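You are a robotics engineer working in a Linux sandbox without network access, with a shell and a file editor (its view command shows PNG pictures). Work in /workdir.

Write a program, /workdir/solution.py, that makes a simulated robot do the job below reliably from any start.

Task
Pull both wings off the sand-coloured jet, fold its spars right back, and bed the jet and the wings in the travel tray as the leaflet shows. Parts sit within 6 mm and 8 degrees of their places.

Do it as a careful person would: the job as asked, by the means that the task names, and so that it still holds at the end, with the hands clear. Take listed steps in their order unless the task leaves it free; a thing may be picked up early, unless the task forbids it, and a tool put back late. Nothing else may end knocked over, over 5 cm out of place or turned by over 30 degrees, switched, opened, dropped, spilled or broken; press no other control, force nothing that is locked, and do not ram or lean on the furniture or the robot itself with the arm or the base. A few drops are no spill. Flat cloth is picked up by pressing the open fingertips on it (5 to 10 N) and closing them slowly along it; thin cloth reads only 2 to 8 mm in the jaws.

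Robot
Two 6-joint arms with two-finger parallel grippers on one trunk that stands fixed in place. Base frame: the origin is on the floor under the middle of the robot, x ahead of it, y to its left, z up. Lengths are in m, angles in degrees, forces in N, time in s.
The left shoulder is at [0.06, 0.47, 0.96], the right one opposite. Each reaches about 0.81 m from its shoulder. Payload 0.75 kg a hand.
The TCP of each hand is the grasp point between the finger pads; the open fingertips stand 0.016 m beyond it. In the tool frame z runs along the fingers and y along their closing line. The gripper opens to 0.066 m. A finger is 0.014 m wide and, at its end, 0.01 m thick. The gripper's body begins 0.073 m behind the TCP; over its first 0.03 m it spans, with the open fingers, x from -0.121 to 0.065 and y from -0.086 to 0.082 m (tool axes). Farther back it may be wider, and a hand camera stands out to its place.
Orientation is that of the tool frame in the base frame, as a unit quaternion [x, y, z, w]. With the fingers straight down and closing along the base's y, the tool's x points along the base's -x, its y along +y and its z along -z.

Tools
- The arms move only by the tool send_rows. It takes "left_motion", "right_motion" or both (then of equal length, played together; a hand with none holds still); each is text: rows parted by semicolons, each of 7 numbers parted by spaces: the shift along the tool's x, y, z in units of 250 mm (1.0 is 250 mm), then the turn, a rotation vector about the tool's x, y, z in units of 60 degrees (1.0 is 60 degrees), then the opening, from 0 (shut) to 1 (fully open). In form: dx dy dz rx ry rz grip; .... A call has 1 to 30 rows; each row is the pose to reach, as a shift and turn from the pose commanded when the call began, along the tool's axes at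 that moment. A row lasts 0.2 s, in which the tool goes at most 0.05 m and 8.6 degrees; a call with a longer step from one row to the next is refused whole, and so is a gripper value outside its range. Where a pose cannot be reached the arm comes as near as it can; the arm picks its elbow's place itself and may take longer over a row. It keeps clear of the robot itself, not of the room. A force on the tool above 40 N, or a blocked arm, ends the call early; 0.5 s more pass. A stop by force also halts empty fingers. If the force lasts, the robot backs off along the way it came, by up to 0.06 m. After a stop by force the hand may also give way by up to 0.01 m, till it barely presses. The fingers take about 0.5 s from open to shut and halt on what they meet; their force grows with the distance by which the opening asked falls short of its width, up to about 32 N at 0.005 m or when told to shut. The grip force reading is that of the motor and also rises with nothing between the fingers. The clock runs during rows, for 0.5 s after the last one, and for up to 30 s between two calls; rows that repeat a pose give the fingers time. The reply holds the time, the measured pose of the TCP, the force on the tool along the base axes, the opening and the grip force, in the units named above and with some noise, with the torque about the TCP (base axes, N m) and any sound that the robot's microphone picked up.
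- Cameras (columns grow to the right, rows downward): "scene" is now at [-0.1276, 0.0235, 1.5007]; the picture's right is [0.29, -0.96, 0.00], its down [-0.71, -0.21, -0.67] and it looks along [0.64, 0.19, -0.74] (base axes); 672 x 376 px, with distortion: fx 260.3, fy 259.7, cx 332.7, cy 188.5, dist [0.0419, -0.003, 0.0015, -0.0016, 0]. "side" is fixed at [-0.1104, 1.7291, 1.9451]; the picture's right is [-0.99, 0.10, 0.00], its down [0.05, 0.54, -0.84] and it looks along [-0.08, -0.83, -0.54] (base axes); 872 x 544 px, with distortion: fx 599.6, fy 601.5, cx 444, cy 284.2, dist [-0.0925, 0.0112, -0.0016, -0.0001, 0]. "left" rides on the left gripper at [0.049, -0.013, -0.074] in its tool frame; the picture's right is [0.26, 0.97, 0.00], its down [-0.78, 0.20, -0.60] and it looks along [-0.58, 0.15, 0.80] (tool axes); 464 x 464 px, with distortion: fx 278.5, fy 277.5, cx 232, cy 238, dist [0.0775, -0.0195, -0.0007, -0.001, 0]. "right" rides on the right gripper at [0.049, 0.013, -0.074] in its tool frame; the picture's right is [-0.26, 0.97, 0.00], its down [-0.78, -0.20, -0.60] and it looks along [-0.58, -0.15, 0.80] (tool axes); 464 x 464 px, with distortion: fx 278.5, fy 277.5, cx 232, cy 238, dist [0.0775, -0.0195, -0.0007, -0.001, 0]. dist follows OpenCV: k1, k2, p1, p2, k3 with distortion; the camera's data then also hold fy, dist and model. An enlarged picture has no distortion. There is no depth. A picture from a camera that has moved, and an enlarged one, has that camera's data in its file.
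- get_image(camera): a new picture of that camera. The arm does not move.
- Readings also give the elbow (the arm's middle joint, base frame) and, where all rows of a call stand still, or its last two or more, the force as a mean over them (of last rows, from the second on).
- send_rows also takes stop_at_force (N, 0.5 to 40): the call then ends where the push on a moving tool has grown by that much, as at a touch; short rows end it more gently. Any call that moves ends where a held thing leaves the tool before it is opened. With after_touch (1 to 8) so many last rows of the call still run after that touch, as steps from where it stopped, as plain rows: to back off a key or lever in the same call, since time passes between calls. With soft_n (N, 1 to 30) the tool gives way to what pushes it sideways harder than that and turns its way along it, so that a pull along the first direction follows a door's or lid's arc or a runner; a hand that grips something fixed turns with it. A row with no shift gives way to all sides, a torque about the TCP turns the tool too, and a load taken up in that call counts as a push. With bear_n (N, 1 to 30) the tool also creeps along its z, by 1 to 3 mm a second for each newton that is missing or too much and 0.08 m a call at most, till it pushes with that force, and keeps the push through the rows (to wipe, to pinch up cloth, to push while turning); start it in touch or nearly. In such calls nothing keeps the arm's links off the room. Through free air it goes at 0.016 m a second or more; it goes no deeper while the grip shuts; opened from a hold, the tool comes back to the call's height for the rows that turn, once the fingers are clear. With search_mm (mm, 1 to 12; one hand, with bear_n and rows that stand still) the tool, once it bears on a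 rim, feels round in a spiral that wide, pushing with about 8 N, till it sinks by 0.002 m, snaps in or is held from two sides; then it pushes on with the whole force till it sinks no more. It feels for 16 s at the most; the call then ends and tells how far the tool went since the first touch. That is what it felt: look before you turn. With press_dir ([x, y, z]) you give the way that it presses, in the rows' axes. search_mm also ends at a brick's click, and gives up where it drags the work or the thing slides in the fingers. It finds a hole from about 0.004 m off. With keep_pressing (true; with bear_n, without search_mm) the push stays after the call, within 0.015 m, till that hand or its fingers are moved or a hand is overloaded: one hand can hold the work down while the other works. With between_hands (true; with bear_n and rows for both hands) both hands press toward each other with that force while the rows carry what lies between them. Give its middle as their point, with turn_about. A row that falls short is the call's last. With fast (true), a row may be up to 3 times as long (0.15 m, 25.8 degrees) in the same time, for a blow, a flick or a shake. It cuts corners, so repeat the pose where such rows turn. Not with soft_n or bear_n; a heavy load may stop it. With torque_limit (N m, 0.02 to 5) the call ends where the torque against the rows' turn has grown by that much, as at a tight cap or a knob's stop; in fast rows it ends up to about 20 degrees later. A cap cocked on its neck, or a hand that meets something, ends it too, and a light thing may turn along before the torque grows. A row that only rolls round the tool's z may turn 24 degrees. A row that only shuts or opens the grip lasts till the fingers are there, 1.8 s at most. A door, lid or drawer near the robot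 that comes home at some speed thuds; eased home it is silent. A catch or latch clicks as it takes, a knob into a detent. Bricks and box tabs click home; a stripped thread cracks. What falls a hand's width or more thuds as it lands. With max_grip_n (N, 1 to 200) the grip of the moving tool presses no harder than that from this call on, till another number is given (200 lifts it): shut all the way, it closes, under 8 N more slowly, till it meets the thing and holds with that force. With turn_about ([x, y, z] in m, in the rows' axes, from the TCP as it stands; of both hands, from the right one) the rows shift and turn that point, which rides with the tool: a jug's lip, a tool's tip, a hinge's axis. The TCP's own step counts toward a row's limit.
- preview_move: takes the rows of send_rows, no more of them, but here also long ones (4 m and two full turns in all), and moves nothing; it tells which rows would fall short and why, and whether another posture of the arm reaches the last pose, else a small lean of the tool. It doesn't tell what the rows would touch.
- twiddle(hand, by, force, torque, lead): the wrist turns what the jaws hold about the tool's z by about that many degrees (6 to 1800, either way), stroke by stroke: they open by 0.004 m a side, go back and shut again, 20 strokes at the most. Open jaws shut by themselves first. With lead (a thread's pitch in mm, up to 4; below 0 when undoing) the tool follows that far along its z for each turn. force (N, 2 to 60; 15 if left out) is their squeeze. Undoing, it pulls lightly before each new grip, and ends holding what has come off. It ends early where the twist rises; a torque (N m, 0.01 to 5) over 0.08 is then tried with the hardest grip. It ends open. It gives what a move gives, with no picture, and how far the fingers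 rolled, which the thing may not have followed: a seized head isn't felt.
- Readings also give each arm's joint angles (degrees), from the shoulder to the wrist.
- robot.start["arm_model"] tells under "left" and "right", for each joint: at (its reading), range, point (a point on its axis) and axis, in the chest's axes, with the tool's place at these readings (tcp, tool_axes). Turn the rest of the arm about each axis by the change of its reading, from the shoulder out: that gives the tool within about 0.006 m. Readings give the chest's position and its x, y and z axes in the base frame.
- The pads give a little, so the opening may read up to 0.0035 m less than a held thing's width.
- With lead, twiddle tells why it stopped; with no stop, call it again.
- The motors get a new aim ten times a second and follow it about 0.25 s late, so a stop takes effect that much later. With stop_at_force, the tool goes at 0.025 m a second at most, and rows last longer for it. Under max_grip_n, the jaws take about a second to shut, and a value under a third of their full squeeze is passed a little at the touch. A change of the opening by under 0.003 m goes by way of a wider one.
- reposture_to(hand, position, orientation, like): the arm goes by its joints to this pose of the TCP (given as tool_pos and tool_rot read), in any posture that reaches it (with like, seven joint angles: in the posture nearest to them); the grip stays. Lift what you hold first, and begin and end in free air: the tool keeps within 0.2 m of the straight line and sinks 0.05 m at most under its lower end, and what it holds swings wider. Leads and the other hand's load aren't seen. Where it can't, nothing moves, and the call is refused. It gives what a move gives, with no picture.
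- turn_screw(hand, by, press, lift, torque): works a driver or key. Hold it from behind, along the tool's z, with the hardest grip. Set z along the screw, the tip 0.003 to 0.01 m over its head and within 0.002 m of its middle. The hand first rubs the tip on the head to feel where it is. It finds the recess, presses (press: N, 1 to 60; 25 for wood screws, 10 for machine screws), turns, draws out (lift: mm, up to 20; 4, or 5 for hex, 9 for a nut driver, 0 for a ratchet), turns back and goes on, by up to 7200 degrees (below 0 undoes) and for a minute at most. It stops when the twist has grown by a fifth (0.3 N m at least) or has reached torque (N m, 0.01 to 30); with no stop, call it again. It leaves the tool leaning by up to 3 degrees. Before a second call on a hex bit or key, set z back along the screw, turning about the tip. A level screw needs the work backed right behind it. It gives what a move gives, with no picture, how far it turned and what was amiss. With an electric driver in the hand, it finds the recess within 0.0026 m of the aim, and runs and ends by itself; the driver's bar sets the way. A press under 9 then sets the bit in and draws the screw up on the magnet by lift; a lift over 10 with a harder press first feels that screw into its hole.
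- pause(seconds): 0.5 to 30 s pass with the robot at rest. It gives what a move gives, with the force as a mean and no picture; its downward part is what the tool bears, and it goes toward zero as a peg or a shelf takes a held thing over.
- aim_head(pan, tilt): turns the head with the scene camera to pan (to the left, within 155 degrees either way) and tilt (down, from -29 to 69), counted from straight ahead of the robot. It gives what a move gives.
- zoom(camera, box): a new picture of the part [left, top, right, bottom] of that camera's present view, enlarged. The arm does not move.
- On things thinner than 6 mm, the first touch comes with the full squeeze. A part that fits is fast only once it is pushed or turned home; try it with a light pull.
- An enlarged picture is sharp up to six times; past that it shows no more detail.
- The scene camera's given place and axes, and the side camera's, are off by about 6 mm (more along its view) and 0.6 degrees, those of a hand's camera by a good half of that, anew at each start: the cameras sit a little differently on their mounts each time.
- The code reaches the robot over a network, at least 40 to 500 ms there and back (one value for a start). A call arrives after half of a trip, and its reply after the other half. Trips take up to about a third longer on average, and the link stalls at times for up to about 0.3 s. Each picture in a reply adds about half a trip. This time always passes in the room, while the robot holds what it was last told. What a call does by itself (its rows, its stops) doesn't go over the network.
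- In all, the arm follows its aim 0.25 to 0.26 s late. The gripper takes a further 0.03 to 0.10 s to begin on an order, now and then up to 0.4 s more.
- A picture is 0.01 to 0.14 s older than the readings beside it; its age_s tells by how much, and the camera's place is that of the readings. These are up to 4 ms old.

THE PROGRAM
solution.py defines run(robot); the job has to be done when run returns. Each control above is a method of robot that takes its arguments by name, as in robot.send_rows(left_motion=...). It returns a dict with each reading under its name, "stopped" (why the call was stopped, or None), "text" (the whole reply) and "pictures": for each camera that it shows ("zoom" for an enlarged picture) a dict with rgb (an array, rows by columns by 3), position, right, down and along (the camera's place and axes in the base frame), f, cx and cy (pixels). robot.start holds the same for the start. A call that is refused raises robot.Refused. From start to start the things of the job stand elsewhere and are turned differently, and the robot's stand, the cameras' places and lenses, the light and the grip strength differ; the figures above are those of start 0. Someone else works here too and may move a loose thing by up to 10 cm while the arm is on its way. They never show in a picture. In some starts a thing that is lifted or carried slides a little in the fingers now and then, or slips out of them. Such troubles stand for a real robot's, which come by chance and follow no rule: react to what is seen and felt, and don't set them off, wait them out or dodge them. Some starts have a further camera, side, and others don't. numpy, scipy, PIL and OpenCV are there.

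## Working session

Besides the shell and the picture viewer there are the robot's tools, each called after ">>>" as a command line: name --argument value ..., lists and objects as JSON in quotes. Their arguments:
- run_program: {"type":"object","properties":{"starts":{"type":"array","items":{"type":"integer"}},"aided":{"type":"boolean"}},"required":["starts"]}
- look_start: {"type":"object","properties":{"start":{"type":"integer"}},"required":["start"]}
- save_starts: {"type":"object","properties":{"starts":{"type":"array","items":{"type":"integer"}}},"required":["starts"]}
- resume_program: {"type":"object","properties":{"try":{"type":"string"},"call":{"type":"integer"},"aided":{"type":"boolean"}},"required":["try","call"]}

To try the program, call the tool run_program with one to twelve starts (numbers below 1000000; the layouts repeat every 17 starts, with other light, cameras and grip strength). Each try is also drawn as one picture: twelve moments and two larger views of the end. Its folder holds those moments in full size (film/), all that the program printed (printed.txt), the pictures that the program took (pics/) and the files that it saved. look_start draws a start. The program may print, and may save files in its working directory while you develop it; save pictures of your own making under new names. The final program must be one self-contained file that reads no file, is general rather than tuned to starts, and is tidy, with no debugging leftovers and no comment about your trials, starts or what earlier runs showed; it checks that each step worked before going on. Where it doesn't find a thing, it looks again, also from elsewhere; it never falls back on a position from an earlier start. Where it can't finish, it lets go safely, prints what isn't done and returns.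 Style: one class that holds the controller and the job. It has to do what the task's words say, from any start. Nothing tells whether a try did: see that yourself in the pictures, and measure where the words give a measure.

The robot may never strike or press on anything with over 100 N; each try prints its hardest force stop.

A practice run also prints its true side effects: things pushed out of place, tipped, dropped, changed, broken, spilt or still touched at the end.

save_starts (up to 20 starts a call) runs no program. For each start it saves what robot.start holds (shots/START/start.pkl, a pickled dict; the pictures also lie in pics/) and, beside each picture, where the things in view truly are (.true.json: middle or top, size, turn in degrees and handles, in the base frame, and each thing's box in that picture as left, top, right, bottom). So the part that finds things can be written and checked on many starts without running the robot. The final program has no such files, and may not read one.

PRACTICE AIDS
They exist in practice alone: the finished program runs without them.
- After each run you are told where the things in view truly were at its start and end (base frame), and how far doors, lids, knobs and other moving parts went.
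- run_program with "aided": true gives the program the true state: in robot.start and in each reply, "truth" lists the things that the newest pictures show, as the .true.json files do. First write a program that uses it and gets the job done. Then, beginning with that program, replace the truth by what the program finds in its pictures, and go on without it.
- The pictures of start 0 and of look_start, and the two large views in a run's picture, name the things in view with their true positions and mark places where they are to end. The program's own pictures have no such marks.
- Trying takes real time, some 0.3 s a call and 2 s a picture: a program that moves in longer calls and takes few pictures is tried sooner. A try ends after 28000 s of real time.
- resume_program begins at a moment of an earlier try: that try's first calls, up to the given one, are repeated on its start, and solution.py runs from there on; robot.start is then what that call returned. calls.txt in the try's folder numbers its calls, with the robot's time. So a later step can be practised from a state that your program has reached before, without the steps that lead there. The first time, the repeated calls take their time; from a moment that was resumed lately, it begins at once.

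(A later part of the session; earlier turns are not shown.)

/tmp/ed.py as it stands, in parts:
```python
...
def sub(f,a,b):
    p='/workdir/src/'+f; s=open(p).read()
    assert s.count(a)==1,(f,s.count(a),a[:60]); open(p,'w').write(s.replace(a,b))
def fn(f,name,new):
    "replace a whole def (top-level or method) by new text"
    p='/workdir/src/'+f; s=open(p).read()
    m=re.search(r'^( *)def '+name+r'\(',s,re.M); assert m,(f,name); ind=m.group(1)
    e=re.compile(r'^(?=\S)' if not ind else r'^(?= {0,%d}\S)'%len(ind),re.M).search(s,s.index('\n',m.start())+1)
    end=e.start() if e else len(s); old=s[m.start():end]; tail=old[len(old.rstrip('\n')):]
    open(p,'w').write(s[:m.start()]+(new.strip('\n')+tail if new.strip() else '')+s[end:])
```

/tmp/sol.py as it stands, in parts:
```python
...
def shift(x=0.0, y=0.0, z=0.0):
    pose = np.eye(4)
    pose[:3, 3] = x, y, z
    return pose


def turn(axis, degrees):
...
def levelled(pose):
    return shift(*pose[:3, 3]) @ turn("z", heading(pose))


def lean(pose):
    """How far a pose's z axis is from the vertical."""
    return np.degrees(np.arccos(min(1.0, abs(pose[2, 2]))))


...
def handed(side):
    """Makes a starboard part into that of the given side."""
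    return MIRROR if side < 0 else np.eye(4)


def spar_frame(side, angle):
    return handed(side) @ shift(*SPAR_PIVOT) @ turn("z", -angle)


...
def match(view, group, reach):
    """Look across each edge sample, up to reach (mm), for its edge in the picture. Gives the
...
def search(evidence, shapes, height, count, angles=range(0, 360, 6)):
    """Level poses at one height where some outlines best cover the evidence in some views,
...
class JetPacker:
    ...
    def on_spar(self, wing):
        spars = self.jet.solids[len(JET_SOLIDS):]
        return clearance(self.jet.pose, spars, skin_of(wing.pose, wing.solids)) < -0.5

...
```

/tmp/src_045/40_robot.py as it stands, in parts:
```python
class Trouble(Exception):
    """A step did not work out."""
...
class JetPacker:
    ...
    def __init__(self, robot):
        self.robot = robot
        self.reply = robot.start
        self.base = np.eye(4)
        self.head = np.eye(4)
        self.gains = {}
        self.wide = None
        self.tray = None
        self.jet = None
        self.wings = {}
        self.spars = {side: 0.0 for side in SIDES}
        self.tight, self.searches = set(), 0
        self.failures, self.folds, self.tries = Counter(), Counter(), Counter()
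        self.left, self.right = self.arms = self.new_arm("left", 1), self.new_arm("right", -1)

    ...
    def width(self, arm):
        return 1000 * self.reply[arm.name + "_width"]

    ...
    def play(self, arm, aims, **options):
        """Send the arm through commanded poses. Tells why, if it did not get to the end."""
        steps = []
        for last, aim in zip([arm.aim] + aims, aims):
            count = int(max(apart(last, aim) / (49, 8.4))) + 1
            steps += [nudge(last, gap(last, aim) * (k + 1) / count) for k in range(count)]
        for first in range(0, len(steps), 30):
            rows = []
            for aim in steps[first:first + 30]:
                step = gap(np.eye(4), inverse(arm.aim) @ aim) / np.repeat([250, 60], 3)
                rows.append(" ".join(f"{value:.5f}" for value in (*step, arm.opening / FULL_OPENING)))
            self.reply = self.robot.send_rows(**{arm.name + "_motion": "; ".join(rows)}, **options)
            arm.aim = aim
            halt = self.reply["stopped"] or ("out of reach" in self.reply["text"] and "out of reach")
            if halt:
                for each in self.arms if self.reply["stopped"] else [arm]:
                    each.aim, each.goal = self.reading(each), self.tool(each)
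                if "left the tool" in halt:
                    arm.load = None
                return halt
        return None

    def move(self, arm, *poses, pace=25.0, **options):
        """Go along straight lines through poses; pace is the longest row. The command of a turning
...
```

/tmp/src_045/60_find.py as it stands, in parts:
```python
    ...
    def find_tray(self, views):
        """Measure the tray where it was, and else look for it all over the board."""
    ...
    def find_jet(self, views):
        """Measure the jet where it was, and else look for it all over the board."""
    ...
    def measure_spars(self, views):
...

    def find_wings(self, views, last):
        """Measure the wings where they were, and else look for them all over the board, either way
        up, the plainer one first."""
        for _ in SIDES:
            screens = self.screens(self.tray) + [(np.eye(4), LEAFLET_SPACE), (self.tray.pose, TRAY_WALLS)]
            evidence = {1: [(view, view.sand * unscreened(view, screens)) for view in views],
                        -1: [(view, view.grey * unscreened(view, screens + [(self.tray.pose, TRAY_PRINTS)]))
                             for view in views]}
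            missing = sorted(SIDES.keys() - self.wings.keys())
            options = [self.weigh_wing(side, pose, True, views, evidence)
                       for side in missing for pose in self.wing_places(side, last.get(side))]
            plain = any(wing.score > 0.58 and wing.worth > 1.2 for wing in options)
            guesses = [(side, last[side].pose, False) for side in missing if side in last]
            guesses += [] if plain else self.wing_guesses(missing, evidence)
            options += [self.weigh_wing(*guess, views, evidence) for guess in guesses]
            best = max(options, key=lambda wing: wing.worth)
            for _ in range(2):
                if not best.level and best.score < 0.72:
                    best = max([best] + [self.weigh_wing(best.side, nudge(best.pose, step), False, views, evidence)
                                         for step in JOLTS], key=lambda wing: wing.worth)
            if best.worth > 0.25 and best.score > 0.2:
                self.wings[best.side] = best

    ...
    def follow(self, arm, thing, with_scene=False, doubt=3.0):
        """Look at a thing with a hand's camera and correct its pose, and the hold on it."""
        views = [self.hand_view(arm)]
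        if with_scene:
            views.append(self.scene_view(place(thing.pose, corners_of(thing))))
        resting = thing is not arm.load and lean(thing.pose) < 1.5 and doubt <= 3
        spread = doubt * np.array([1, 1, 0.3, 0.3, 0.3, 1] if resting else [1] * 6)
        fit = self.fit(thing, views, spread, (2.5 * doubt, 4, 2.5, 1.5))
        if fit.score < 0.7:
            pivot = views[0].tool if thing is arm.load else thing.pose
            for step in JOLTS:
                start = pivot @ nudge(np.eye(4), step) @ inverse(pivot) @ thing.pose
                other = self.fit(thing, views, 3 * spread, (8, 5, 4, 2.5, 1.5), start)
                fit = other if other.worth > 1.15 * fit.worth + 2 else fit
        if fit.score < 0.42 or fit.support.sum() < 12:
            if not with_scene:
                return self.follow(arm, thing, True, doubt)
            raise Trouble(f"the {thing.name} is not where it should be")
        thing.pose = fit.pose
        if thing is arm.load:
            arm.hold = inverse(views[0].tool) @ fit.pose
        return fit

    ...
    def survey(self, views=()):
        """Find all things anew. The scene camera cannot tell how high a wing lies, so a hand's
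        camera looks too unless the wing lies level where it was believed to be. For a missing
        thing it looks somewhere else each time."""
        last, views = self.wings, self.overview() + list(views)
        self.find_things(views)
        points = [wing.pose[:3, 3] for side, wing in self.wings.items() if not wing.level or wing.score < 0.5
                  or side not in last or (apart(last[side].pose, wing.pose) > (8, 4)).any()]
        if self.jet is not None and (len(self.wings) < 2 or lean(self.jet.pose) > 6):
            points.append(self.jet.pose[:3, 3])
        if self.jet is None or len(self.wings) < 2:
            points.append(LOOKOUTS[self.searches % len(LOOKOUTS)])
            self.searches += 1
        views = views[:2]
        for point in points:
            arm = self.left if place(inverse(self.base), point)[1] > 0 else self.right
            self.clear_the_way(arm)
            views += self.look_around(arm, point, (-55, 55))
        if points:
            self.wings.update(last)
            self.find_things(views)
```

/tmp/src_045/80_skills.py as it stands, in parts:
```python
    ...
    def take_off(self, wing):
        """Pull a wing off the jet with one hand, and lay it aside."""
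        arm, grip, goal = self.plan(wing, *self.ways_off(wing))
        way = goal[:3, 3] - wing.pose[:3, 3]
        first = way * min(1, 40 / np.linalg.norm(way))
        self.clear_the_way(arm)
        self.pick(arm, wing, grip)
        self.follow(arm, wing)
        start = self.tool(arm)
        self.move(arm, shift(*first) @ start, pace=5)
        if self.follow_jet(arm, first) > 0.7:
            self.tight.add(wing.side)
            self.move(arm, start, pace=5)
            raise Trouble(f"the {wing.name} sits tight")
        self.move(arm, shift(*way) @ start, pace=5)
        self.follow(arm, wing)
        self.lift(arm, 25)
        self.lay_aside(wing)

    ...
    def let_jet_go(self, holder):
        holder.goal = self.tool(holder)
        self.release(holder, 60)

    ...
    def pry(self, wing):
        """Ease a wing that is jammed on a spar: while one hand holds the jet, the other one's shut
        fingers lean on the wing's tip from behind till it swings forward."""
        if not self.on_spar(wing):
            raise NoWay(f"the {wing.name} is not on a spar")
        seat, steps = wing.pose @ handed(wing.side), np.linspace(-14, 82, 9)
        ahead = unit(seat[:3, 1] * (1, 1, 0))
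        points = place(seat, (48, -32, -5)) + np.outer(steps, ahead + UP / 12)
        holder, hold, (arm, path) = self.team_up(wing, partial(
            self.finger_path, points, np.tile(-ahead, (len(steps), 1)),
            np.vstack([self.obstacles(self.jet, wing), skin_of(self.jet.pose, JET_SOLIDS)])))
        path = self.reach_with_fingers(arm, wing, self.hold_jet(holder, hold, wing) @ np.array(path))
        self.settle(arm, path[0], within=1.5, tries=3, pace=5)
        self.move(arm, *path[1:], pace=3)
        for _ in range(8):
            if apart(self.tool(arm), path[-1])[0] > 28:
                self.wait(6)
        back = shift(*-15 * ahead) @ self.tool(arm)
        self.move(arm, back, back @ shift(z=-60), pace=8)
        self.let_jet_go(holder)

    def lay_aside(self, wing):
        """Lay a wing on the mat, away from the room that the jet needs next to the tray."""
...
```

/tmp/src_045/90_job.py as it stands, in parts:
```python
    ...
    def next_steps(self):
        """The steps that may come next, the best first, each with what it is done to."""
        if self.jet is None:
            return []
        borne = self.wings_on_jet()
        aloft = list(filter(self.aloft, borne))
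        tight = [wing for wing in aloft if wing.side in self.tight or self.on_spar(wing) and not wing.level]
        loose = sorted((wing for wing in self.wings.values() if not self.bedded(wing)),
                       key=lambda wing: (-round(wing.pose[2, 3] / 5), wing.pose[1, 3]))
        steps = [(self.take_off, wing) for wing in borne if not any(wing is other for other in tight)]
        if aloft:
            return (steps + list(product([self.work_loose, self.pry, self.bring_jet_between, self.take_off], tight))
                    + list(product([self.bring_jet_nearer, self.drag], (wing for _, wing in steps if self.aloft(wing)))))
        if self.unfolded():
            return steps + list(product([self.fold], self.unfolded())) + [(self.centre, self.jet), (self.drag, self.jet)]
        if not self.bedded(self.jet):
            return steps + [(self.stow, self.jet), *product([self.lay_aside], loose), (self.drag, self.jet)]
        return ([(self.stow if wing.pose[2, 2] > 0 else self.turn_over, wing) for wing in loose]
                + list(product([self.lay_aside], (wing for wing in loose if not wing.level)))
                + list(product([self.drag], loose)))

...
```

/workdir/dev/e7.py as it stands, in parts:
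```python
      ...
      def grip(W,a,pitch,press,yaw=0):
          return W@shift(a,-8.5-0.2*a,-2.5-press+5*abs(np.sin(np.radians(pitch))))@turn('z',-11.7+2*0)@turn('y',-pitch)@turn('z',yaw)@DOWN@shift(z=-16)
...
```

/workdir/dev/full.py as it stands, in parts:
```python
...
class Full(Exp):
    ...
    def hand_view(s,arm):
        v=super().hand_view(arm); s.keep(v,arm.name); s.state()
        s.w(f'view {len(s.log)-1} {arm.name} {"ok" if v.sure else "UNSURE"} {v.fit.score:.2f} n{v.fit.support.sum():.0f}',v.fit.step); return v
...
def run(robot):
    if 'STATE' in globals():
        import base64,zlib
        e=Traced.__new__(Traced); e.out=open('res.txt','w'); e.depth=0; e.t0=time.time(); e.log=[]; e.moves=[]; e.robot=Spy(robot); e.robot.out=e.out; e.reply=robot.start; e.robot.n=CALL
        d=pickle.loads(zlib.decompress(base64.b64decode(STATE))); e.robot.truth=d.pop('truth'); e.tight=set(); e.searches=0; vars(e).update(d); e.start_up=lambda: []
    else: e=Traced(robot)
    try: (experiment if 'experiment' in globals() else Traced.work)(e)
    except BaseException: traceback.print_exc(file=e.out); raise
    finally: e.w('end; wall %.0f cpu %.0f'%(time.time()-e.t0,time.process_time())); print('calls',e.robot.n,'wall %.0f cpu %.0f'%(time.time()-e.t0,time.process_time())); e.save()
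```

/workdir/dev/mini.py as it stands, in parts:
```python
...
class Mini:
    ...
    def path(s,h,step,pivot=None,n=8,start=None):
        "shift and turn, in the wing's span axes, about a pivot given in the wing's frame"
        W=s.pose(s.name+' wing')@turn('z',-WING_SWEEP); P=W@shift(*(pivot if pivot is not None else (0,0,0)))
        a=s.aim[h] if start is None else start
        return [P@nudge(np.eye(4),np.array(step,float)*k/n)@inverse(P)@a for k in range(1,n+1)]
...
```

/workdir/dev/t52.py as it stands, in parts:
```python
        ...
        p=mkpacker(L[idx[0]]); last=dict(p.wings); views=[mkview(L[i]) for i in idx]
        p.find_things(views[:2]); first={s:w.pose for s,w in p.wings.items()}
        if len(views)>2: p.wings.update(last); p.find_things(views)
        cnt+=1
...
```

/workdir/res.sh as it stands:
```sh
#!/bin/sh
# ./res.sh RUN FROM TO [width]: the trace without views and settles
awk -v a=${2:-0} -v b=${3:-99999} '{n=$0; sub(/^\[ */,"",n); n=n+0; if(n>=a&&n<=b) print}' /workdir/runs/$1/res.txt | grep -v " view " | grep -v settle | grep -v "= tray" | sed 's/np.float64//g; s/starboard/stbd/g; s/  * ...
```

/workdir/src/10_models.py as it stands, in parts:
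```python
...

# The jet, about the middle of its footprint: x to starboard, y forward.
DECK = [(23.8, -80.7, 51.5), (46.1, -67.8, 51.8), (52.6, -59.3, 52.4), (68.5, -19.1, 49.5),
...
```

```bash
cd /workdir; grep -A200 "^\[296 " runs/045_start19/res.txt | grep -v " view \| = " | head -42 | sed 's/np.float64//g; s/  */ /g; s/starboard/stbd/g' | cut -c1-150; python3 - <<'E'
import pickle,numpy as np
np.set_printoptions(precision=1,suppress=True,linewidth=200)
M=pickle.load(open('runs/045_start19/moves.pkl','rb'))
for m in M:
    if 336<=m['n']<=357 and m['n']%2==0: print(m['n'],m['aim'],m['read'],m['F'])
import pickle; st=pickle.load(open('shots/19/start.pkl','rb')); print([j['range'] for j in st['arm_model']['right']['joints']] if 'joints' in st['arm_model']['right'] else st['arm_model']['right'])
E
```

```text
[296 824s] STOW stbd wing
[296 824s] plan stbd wing right (1, -8, 33, 1) -> [ 50.9 -83.9 28.1] h90 t0 2.1s
[296 824s] PICK right stbd wing (1, -8, 33, 1)
[298 835s] follow 0.91 n145 step[-0.7 0.5 0.1 0. -0. -0.2] stbd wing [-119.3 80.6 2.6] h30.6 t0.0 | err [-1.3 0.6 -0.4] dh-0.4 tt0
[299 839s] settle [-149. 61.6 45.6] x1 miss [-1.1 -0.1 -1.8 -0.3 0.4 -0. ] F[ 1.9 3.8 -0.5]
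[300 839s] follow 0.89 n142 step[-0.6 -0.2 0.2 -0.1 -0.1 0. ] stbd wing [-119.9 80.4 2.8] h30.6 t0.2 | err [-1.9 0.4 -0.2] dh-0.4 tt0
[302 844s] settle [-137.8 65.5 26.5] x2 miss [ 0.5 -0.4 0.3 -0. 0.1 -0.3] F[-1. -2.2 -0.5]
[304 850s] jaws 0.0 -> 44.5 gf 19.4 tool [-131.1 68.9 15.5] F[1.2 2.5 1.2]
[304 850s] LIFT right 30
[306 853s] follow 0.91 n137 step[-0.3 1. 28.9 0.1 -0. -1.1] stbd wing [-120.1 81.4 31.7] h29.6 t0.2 | err [-2.1 0.4 0.7] dh-0.4 tt0
[306 853s] SET_WING_DOWN right .
[309 862s] follow 0.89 n134 step[ 170.3 -170.6 25.3 -1. 0.1 61.9] stbd wing [ 50.1 -89.3 56.9] h91.4 t0.8 | err [-2.9 -2.3 -0.1] dh0.4 tt1
[310 862s] HOVER right . 1.8991622779785935 1.0
[318 881s] settle [ 56.9 -100.3 43.3] x8 miss [ 2.1 1.2 5.5 0.2 -0.3 0.1] F[-7.3 -3.1 0.3]
[319 881s] follow 0.82 n121 step[ 0.9 4.3 -20.8 0.1 -2.1 -1.2] stbd wing [ 51.1 -85. 36.1] h90.2 t2.7 | err [-2.9 -3. 0.1] dh0.2 tt0
[327 900s] settle [ 57.8 -99.4 42.2] x8 miss [-0.4 -2. -1.8 -0.2 -0.1 0.2] F[-10.8 -4.4 3.5]
[328 900s] follow 0.84 n124 step[-1.3 -2.4 -6.9 1.1 5.7 -1.1] stbd wing [ 49.8 -87.4 29.2] h89.1 t3.1 | err [-3.2 -2.4 0.2] dh0.1 tt4
[336 917s] settle [ 57.2 -98.6 43.8] x8 miss [-0.9 -0. -2.5 -0.1 0. 0.3] F[ 2.1 0.7 -0.2]
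[337 917s] follow 0.84 n123 step[-2.7 1.3 -4.6 -0.3 -2.4 1.5] stbd wing [ 47.1 -86.1 24.6] h90.7 t0.7 | err [-2.9 -2.1 -0.4] dh0.7 tt2
[345 935s] settle [ 57.2 -97.9 43.6] x8 miss [ 2.1 0.9 5. -0.1 -0.2 -0. ] F[-5.7 -2.4 0.5]
[346 935s] follow 0.78 n109 step[ 3.5 0.1 11.5 -1. -3.3 -0.1] stbd wing [ 50.6 -86.1 36.1] h90.5 t2.8 | err [-3.4 -4.1 0.1] dh0.5 tt3
[354 952s] settle [ 58.4 -96.1 41.4] x8 miss [ 1. 0.4 5.8 0.2 -0.7 0.5] F[-9.7 -4.5 2.2]
[355 952s] follow 0.83 n113 step[-0. 0.2 2. 0.1 0.1 0. ] stbd wing [ 50.5 -85.9 38.1] h90.5 t2.6 | err [-3.5 -3.9 0.1] dh0.5 tt4
[356 955s] HALT right ['right hand out of reach, approached as far as the arm can: row 1 (row 1: joint 2 at its end (1 is at the shoulder); short by 0
[356 955s] !! Trouble the right arm halted: out of reach
[356 955s] RECOVER
 STOPPED 357 send_rows stopped in row 1 (right hand): the force on the tool changed by as much as was asked; the commanded pose now lies on the row's 
[357 956s] HALT right ["stopped in row 1 (right hand): the force on the tool changed by as much as was asked; the commanded pose now lies on the row's
[357 956s] RELEASE right
[358 958s] jaws 50.4 -> 50.2 gf 0.1 tool [ 55.1 -95.7 40.5] F[ 4.7 2.9 -0.8]
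[360 963s] SURVEY .
[373 1015s] end; wall 1134 cpu 75
336 [ 24.9  65.2  36.5  36.5  58.6 -61.7] [ 24.8  66.   36.7  36.3  58.8 -62. ] [ 2.1  0.7 -0.2]
338 [ 25.1  64.9  37.   36.   57.9 -61. ] [ 25.2  65.2  37.5  35.7  58.1 -61. ] [-3.3 -2.6  0.8]
340 [ 25.   64.6  36.9  36.   58.  -61. ] [ 25.1  65.3  37.5  35.9  58.  -61.5] [2.6 0.7 0.7]
342 [ 25.   64.6  36.5  35.8  58.2 -60.7] [ 25.1  65.   38.1  35.8  57.9 -61.3] [-6.4 -2.2 -0.1]
344 [ 25.   64.5  36.2  35.8  58.3 -60.7] [ 25.1  66.2  36.   35.6  58.6 -60.7] [ 2.1  2.1 -0.3]
348 [ 24.6  67.9  30.6  36.4  62.2 -58.4] [ 24.7  68.5  30.4  36.3  62.6 -58. ] [-9.7 -4.4  1. ]
350 [ 24.6  68.3  30.6  36.4  62.2 -58.5] [ 24.6  68.8  32.2  36.6  61.8 -59. ] [-7.  -1.7  1.1]
352 [ 24.6  68.5  30.   36.5  62.3 -58.5] [ 24.6  68.6  29.8  36.4  62.9 -58.1] [-4.4 -2.9  2.3]
354 [ 24.6  68.5  29.6  36.5  62.6 -58.5] [ 24.6  68.5  30.7  36.4  62.6 -58.9] [-9.7 -4.5  2.2]
356 [ 24.6  68.7  31.9  37.3  62.1 -58.5] [ 24.6  68.9  31.5  37.1  62.4 -58.4] [-3.6 -1.2  2.7]
{'at': [54.5, 28.17, 0.0, 64.86, 0.2, 87.85, 54.1], 'range': [[-175.0, 175.0], [-104.0, 70.0], [0.0, 0.0], [2.0, 178.0], [-175.0, 175.0], [-105.0, 126.0], [-175.0, 175.0]], 'point': [[0.06, -0.47, -0.0481], [0.06, -0.47, 0.0], [0.06, -0.47, 0.0], [0.1727, -0.3119, 0.2363], [0.2887, -0.1493, 0.2258], [0.3467, -0.068, 0.2205], [0.3454, -0.0691, 0.1158]], 'axis': [[0.0, 0.0, 1.0], [-0.8142, 0.5806, 0.0], [0.0, 0.0, 0.0], [-0.8142, 0.5806, 0.0], [0.5798, 0.813, -0.0529], [-0.814, 0.5808, 0.0034], [-0.0117, -0.0105, -0.9999]], 'slides': [False, False, False, False, False, False, False], 'tcp': [0.3444, -0.0701, 0.0208], 'tool_axes': [[-0.9999, -0.006, 0.011], [-0.0061, 0.9999, -0.0104], [-0.0109, -0.0105, -0.9999]]}
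```

```bash
cd /workdir; ls runs/045_start30 | grep -v state; grep -A200 "^\[228 " runs/045_start30/res.txt | grep -v " view \| = " | head -5 | cut -c1-150; python3 - <<'E'
import pickle,numpy as np,glob,re
np.set_printoptions(precision=1,suppress=True,linewidth=200)
for run in sorted(glob.glob('runs/045_*')):
    M={m['n']:m for m in pickle.load(open(run+'/moves.pkl','rb'))}; out=[]
    for l in open(run+'/res.txt'):
        g=re.match(r'\[ *(\d+).*jaws 0.0 -> ([\d.]+).*tool \[(.*?)\] F\[(.*?)\]',l)
        if g and float(g[2])>20 and float(g[3].split()[2])<20:
            n=int(g[1]); out.append(f"{M[n-1]['F'][2]:.0f}>{M[n]['F'][2]:.0f}(lag {M[n-1]['R'][2,3]-M[n-1]['A'][2,3]:.1f})")
    print(run[5:],*out)
E
for x in "39 232 244" "27 41 52" "27 199 206" "18 253 263"; do set -- $x; echo == $1; ./res.sh 045_start$1 $2 $3 150 | grep -v " = "; done
```

```text
calls.txt
film
film.png
log.pkl
moves.pkl
pics
printed.txt
res.txt
solution.py
[228   506s]     follow 0.87 n132 step[ 0.1  0.1 -0.1 -0.  -0.1 -0. ] port wing [-110.5  170.1    3. ] h-0.1 t0.6 | err [-0.5  1.1  0. ] dh-0.1 tt0
[229   508s]     settle [-102.8  163.3   28.6] x1 miss [-0.6  0.8  0.6  0.1 -0.  -0.1] F[-1.   0.7  0.4]
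   STOPPED 231 send_rows stopped in row 1 (left hand): the force on the tool passed its limit at 40 N (the readings are from after the stop); the comm
[231   511s]     HALT left ['stopped in row 1 (left hand): the force on the tool passed its limit at 40 N (the readings are from after the stop); the 
[232   513s]     jaws 0.0 -> 45.0 gf 19.0 tool [-101.4  162.6   17.5] F[-1.2  2.   0.5]
045_start18 2>3(lag -10.1) 2>-0(lag -9.5) 9>8(lag -4.9) 2>1(lag -11.1) 0>3(lag -9.3)
045_start19 8>12(lag -4.9) 7>2(lag -10.3) -0>3(lag -14.8) 0>1(lag -13.7)
045_start23 11>5(lag -4.5) 2>1(lag -9.6) 6>1(lag -12.5) 7>4(lag -7.8)
045_start24 9>4(lag -4.0) 0>0(lag -14.1) -0>-1(lag -15.6) 1>-0(lag -13.3)
045_start25 -0>2(lag -10.6) 3>2(lag -12.5) 3>3(lag -8.2)
045_start27 -0>-0(lag -10.8) 3>3(lag -10.2) -1>0(lag -7.6) 2>1(lag -9.3)
045_start28 10>1(lag -8.8) 5>1(lag -8.1) 9>3(lag -5.3) 1>4(lag -9.9)
045_start30 1>1(lag -12.4) 2>1(lag -8.5) 2>0(lag 0.0) 4>1(lag -5.5)
045_start32 12>9(lag -2.5) 11>6(lag -3.8) 1>1(lag -8.9) 2>0(lag -15.5) 5>3(lag -7.8)
045_start34 2>3(lag -4.4) 5>2(lag -10.5) 5>7(lag -5.6) 1>2(lag -13.1)
045_start39 5>2(lag -7.4) -0>0(lag -10.8) 4>4(lag -7.6) -0>0(lag -16.8) 3>2(lag -11.9)
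045_start43 8>5(lag -6.2) 0>1(lag -13.6) 2>2(lag -12.1) 1>3(lag -12.1)
== 39
[232 750s] STOW port wing
[232 750s] plan port wing right (-1, -8, 18, 1) -> [-89.9 -83.7 21.4] h-90 t0 0.9s
[236 772s] PICK right port wing (-1, -8, 18, 1)
[239 780s] follow 0.85 n119 step[-0.3 -0.2 -0.2 -0.2 0. -0.1] port wing [-118.8 75.7 2.3] h-104.7 t0.3 | err [-0.8 -0.3 -0.7] dh0.3 tt0
[243 784s] follow FAILED port wing [-118.8 75.7 2.3] h-104.7 t0.3 | err [-63.8 -22.3 -0.7] dh8.3 tt0
[243 784s] follow FAILED port wing [-118.8 75.7 2.3] h-104.7 t0.3 | err [-63.8 -22.3 -0.7] dh8.3 tt0
[243 784s] !! Trouble the port wing is not where it should be
[243 784s] RECOVER
[243 784s] RELEASE right
[244 788s] jaws 69.1 -> 66.0 gf 0.1 tool [-128.6 54.2 49.4] F[2.4 3.5 -0.8]
== 27
[41 92s] TAKE_OFF stbd wing
[41 92s] plan stbd wing left (1, -30, 40, 1) -> [206. 154.2 47.9] h0 t0 0.4s
[41 92s] PICK left stbd wing (1, -30, 40, 1)
[43 100s] follow 0.84 n123 step[-0.7 0.4 -0.1 0.1 0.2 -0.1] stbd wing [128.9 170.1 47.8] h0.1 t0.1 | err [-1.1 1.1 0.8] dh0.1 tt0
[45 102s] follow 0.83 n121 step[-0.2 0.3 -0.1 -0. 0.1 -0. ] stbd wing [128.6 170.4 47.7] h0.0 t0.1 | err [-1.4 1.4 0.7] dh0.0 tt0
[51 113s] jaws 0.0 -> 0.3 gf 0.1 tool [88.5 170.5 59.9] F[0.2 1.2 0.8]
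[51 113s] !! Trouble the fingers missed the stbd wing
[51 113s] RECOVER
[51 113s] RELEASE left
[52 114s] jaws 20.3 -> 20.5 gf 0.1 tool [88.4 170.2 60.2] F[0.9 -1. -0.2]
== 27
[199 428s] STOW port wing
[199 428s] plan port wing left (-1, 5, 0, 1) -> [-120. 80. 2.5] h-105 t0 0.9s
[199 428s] PICK left port wing (-1, 5, 0, 1)
[201 434s] follow 0.83 n126 step[-0.6 0.2 0.6 -0.1 -0.5 -0.2] port wing [-100.4 281.9 3.2] h-15.3 t0.7 | err [-0.4 0.9 0.2] dh-0.3 tt0
[205 436s] follow FAILED port wing [-100.4 281.9 3.2] h-15.3 t0.7 | err [-54.4 22.9 0.2] dh-3.3 tt0
[205 436s] follow FAILED port wing [-100.4 281.9 3.2] h-15.3 t0.7 | err [-54.4 22.9 0.2] dh-3.3 tt0
[205 436s] !! Trouble the port wing is not where it should be
[205 436s] RECOVER
[205 436s] RELEASE left
[206 439s] jaws 65.4 -> 65.4 gf 0.1 tool [-106.8 273.4 52.1] F[-1.1 0.1 0.4]
== 18
[253 609s] STOW port wing
[253 609s] plan port wing right (-1, -8, 18, -1) -> [-90. -84. 21.5] h-90 t0 1.2s
[256 624s] PICK right port wing (-1, -8, 18, -1)
[258 630s] follow 0.78 n119 step[-0.7 0.3 0.6 -0.1 0.1 -0.1] port wing [-120.5 77.7 3.2] h-104.8 t0.1 | err [-1.5 -0.3 0.2] dh0.2 tt0
[262 633s] follow FAILED port wing [-120.5 77.7 3.2] h-104.8 t0.1 | err [-63.5 -12.3 0.2] dh9.2 tt0
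[262 633s] follow FAILED port wing [-120.5 77.7 3.2] h-104.8 t0.1 | err [-63.5 -12.3 0.2] dh9.2 tt0
[262 633s] !! Trouble the port wing is not where it should be
[262 633s] RECOVER
[262 633s] RELEASE right
[263 637s] jaws 69.7 -> 65.8 gf 0.1 tool [-130.9 55. 51.4] F[0.1 0.2 -1.1]
```

```bash
cd /workdir; python3 - <<'E'
import sys; sys.path.insert(0,'dev')
from ed import *
sub('40_robot.py','self.tight, self.searches = set(), 0','self.tight, self.searches = {}, 0')
sub('40_robot.py','''                if "left the tool" in halt:
                    arm.load = None
''','''                    if f"({each.name} hand): the held thing left" in halt:
                        each.load = None
''')
sub('80_skills.py','self.tight.add(wing.side)','self.tight[wing.side] = True')
sub('80_skills.py','''        self.move(arm, back, back @ shift(z=-60), pace=8)
        self.let_jet_go(holder)
''','''        self.move(arm, back, back @ shift(z=-60), pace=8)
        self.let_jet_go(holder)
        self.tight[wing.side] = False
''')
sub('90_job.py','if wing.side in self.tight or self.on_spar(wing) and not wing.level]','if self.tight.get(wing.side, self.on_spar(wing) and not wing.level)]')
sub('90_job.py','[self.work_loose, self.pry, self.bring_jet_between','[self.pry, self.work_loose, self.bring_jet_between')
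sub('60_find.py','''        views = [self.hand_view(arm)]
        if with_scene:''','''        if thing is arm.load and self.width(arm) < 0.4 * arm.grip.width:
            arm.load = None
            raise Trouble(f"the {thing.name} slipped out of the fingers")
        views = [self.hand_view(arm)]
        if with_scene:''')
sub('60_find.py','''    def find_wings(self, views, last):''','''    def find_wings(self, views, known):''')
sub('60_find.py','''for pose in self.wing_places(side, last.get(side))]''','''for pose in self.wing_places(side, known)]''')
sub('60_find.py','''[(side, last[side].pose, False) for side in missing if side in last]''','''[(wing.side, wing.pose, False) for wing in known if wing.side in missing]''')
fn('60_find.py','wing_places','''
    def wing_places(self, side, known):
        """Where a wing may well lie level: in its bed, on its spar, or on the mat where it was."""
        poses = [self.tray.pose @ WING_BEDS[side]]
        if self.jet is not None:
            poses.append(self.jet.pose @ spar_frame(side, self.spars[side]) @ WING_ON_SPAR @ handed(side))
        for pose in (wing.pose for wing in known if wing.side == side):
            if lean(pose) < 4 and abs(pose[2, 3] - WING_ON_MAT) < 5:
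                flip = turn("x", 0 if pose[2, 2] > 0 else 180)
                poses.append(shift(z=WING_ON_MAT - pose[2, 3]) @ levelled(pose) @ flip)
        return poses
''')
fn('60_find.py','find_things','''
    def find_things(self, views, earlier=()):
        known, self.wings = [*self.wings.values(), *earlier], {}
        self.find_tray(views)
        self.find_jet(views)
        if self.jet is not None:
            self.measure_spars(views)
        self.find_wings(views, known)
''')
sub('60_find.py','''            self.wings.update(last)
            self.find_things(views)''','''            self.find_things(views, last.values())''')
E
sed -i 's/p.wings.update(last); p.find_things(views)/p.find_things(views,last.values())/' dev/t52.py; sed -i 's/e.tight=set()/e.tight={}/' dev/full.py
python3 - <<'E'
import re,glob
w=[]
for f in glob.glob('/workdir/runs/04[345]*/res.txt'):
    for l in open(f):
        g=re.search(r'jaws 0.0 -> ([\d.]+)',l)
        if g and 0.4<float(g[1])<10: w.append(float(g[1]))
print(sorted(w))
import pickle,numpy as np
ws=[]
for f in glob.glob('/workdir/runs/045*/log.pkl'):
    for e in pickle.load(open(f,'rb')):
        for l,n in zip(e['loads'],('left','right')):
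            if l=='jet': ws.append(round(1000*e['read'][n+'_width'],1))
from collections import Counter; print(sorted(Counter(ws).items()))
E
cat /tmp/r1.txt | tail -18 | cut -c1-150; ./build.sh full.py
```

```text
[1.7, 1.8, 1.8, 1.8, 1.8, 1.8, 1.8, 1.8, 1.8, 1.8, 1.9, 1.9, 1.9, 1.9, 1.9, 1.9, 1.9, 2.0, 2.0, 2.0, 2.0, 2.0, 2.0, 2.0, 2.0, 2.1, 2.1, 2.1, 2.1, 2.1, 2.1, 2.1, 2.1, 2.1, 2.2, 2.2, 2.2, 2.2, 2.2, 2.4]
[(1.7, 4), (1.8, 35), (1.9, 35), (2.0, 46), (2.1, 81), (2.2, 41), (2.3, 1), (2.6, 2)]
045_start34 236 starboard MISSING (array([ -8., 209.,   6.]), -43.0, 19) first 4 4
045_start34 291 port MISSING (array([-98., 161.,   3.]), -8.0, 0) first -1 8
045_start34 13 surveys
045_start24 8 surveys
043_start12 9 surveys
045_start39 37 starboard err [1.35 1.17 0.12] t7/7 sc0.88 w7.01 first 36 4
045_start39 12 surveys
045_start19 89 port MISSING (array([-110.,  161.,    3.]), -6.0, 0) first -1 6
045_start19 128 port MISSING (array([-110.,  161.,    3.]), -6.0, 0) first -1 6
045_start19 10 surveys
045_start18 13 surveys
045_start32 77 starboard err [ 0.07 -4.35  0.55] t14/12 sc0.55 w3.23 first 69 6
045_start32 537 starboard err [ 3.45 -2.77 -0.91] t0/0 sc0.89 w3.09 first 5 2
045_start32 14 surveys
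043_start7 13 surveys
045_start27 12 surveys
045_start30 9 surveys
045_start23 8 surveys
```

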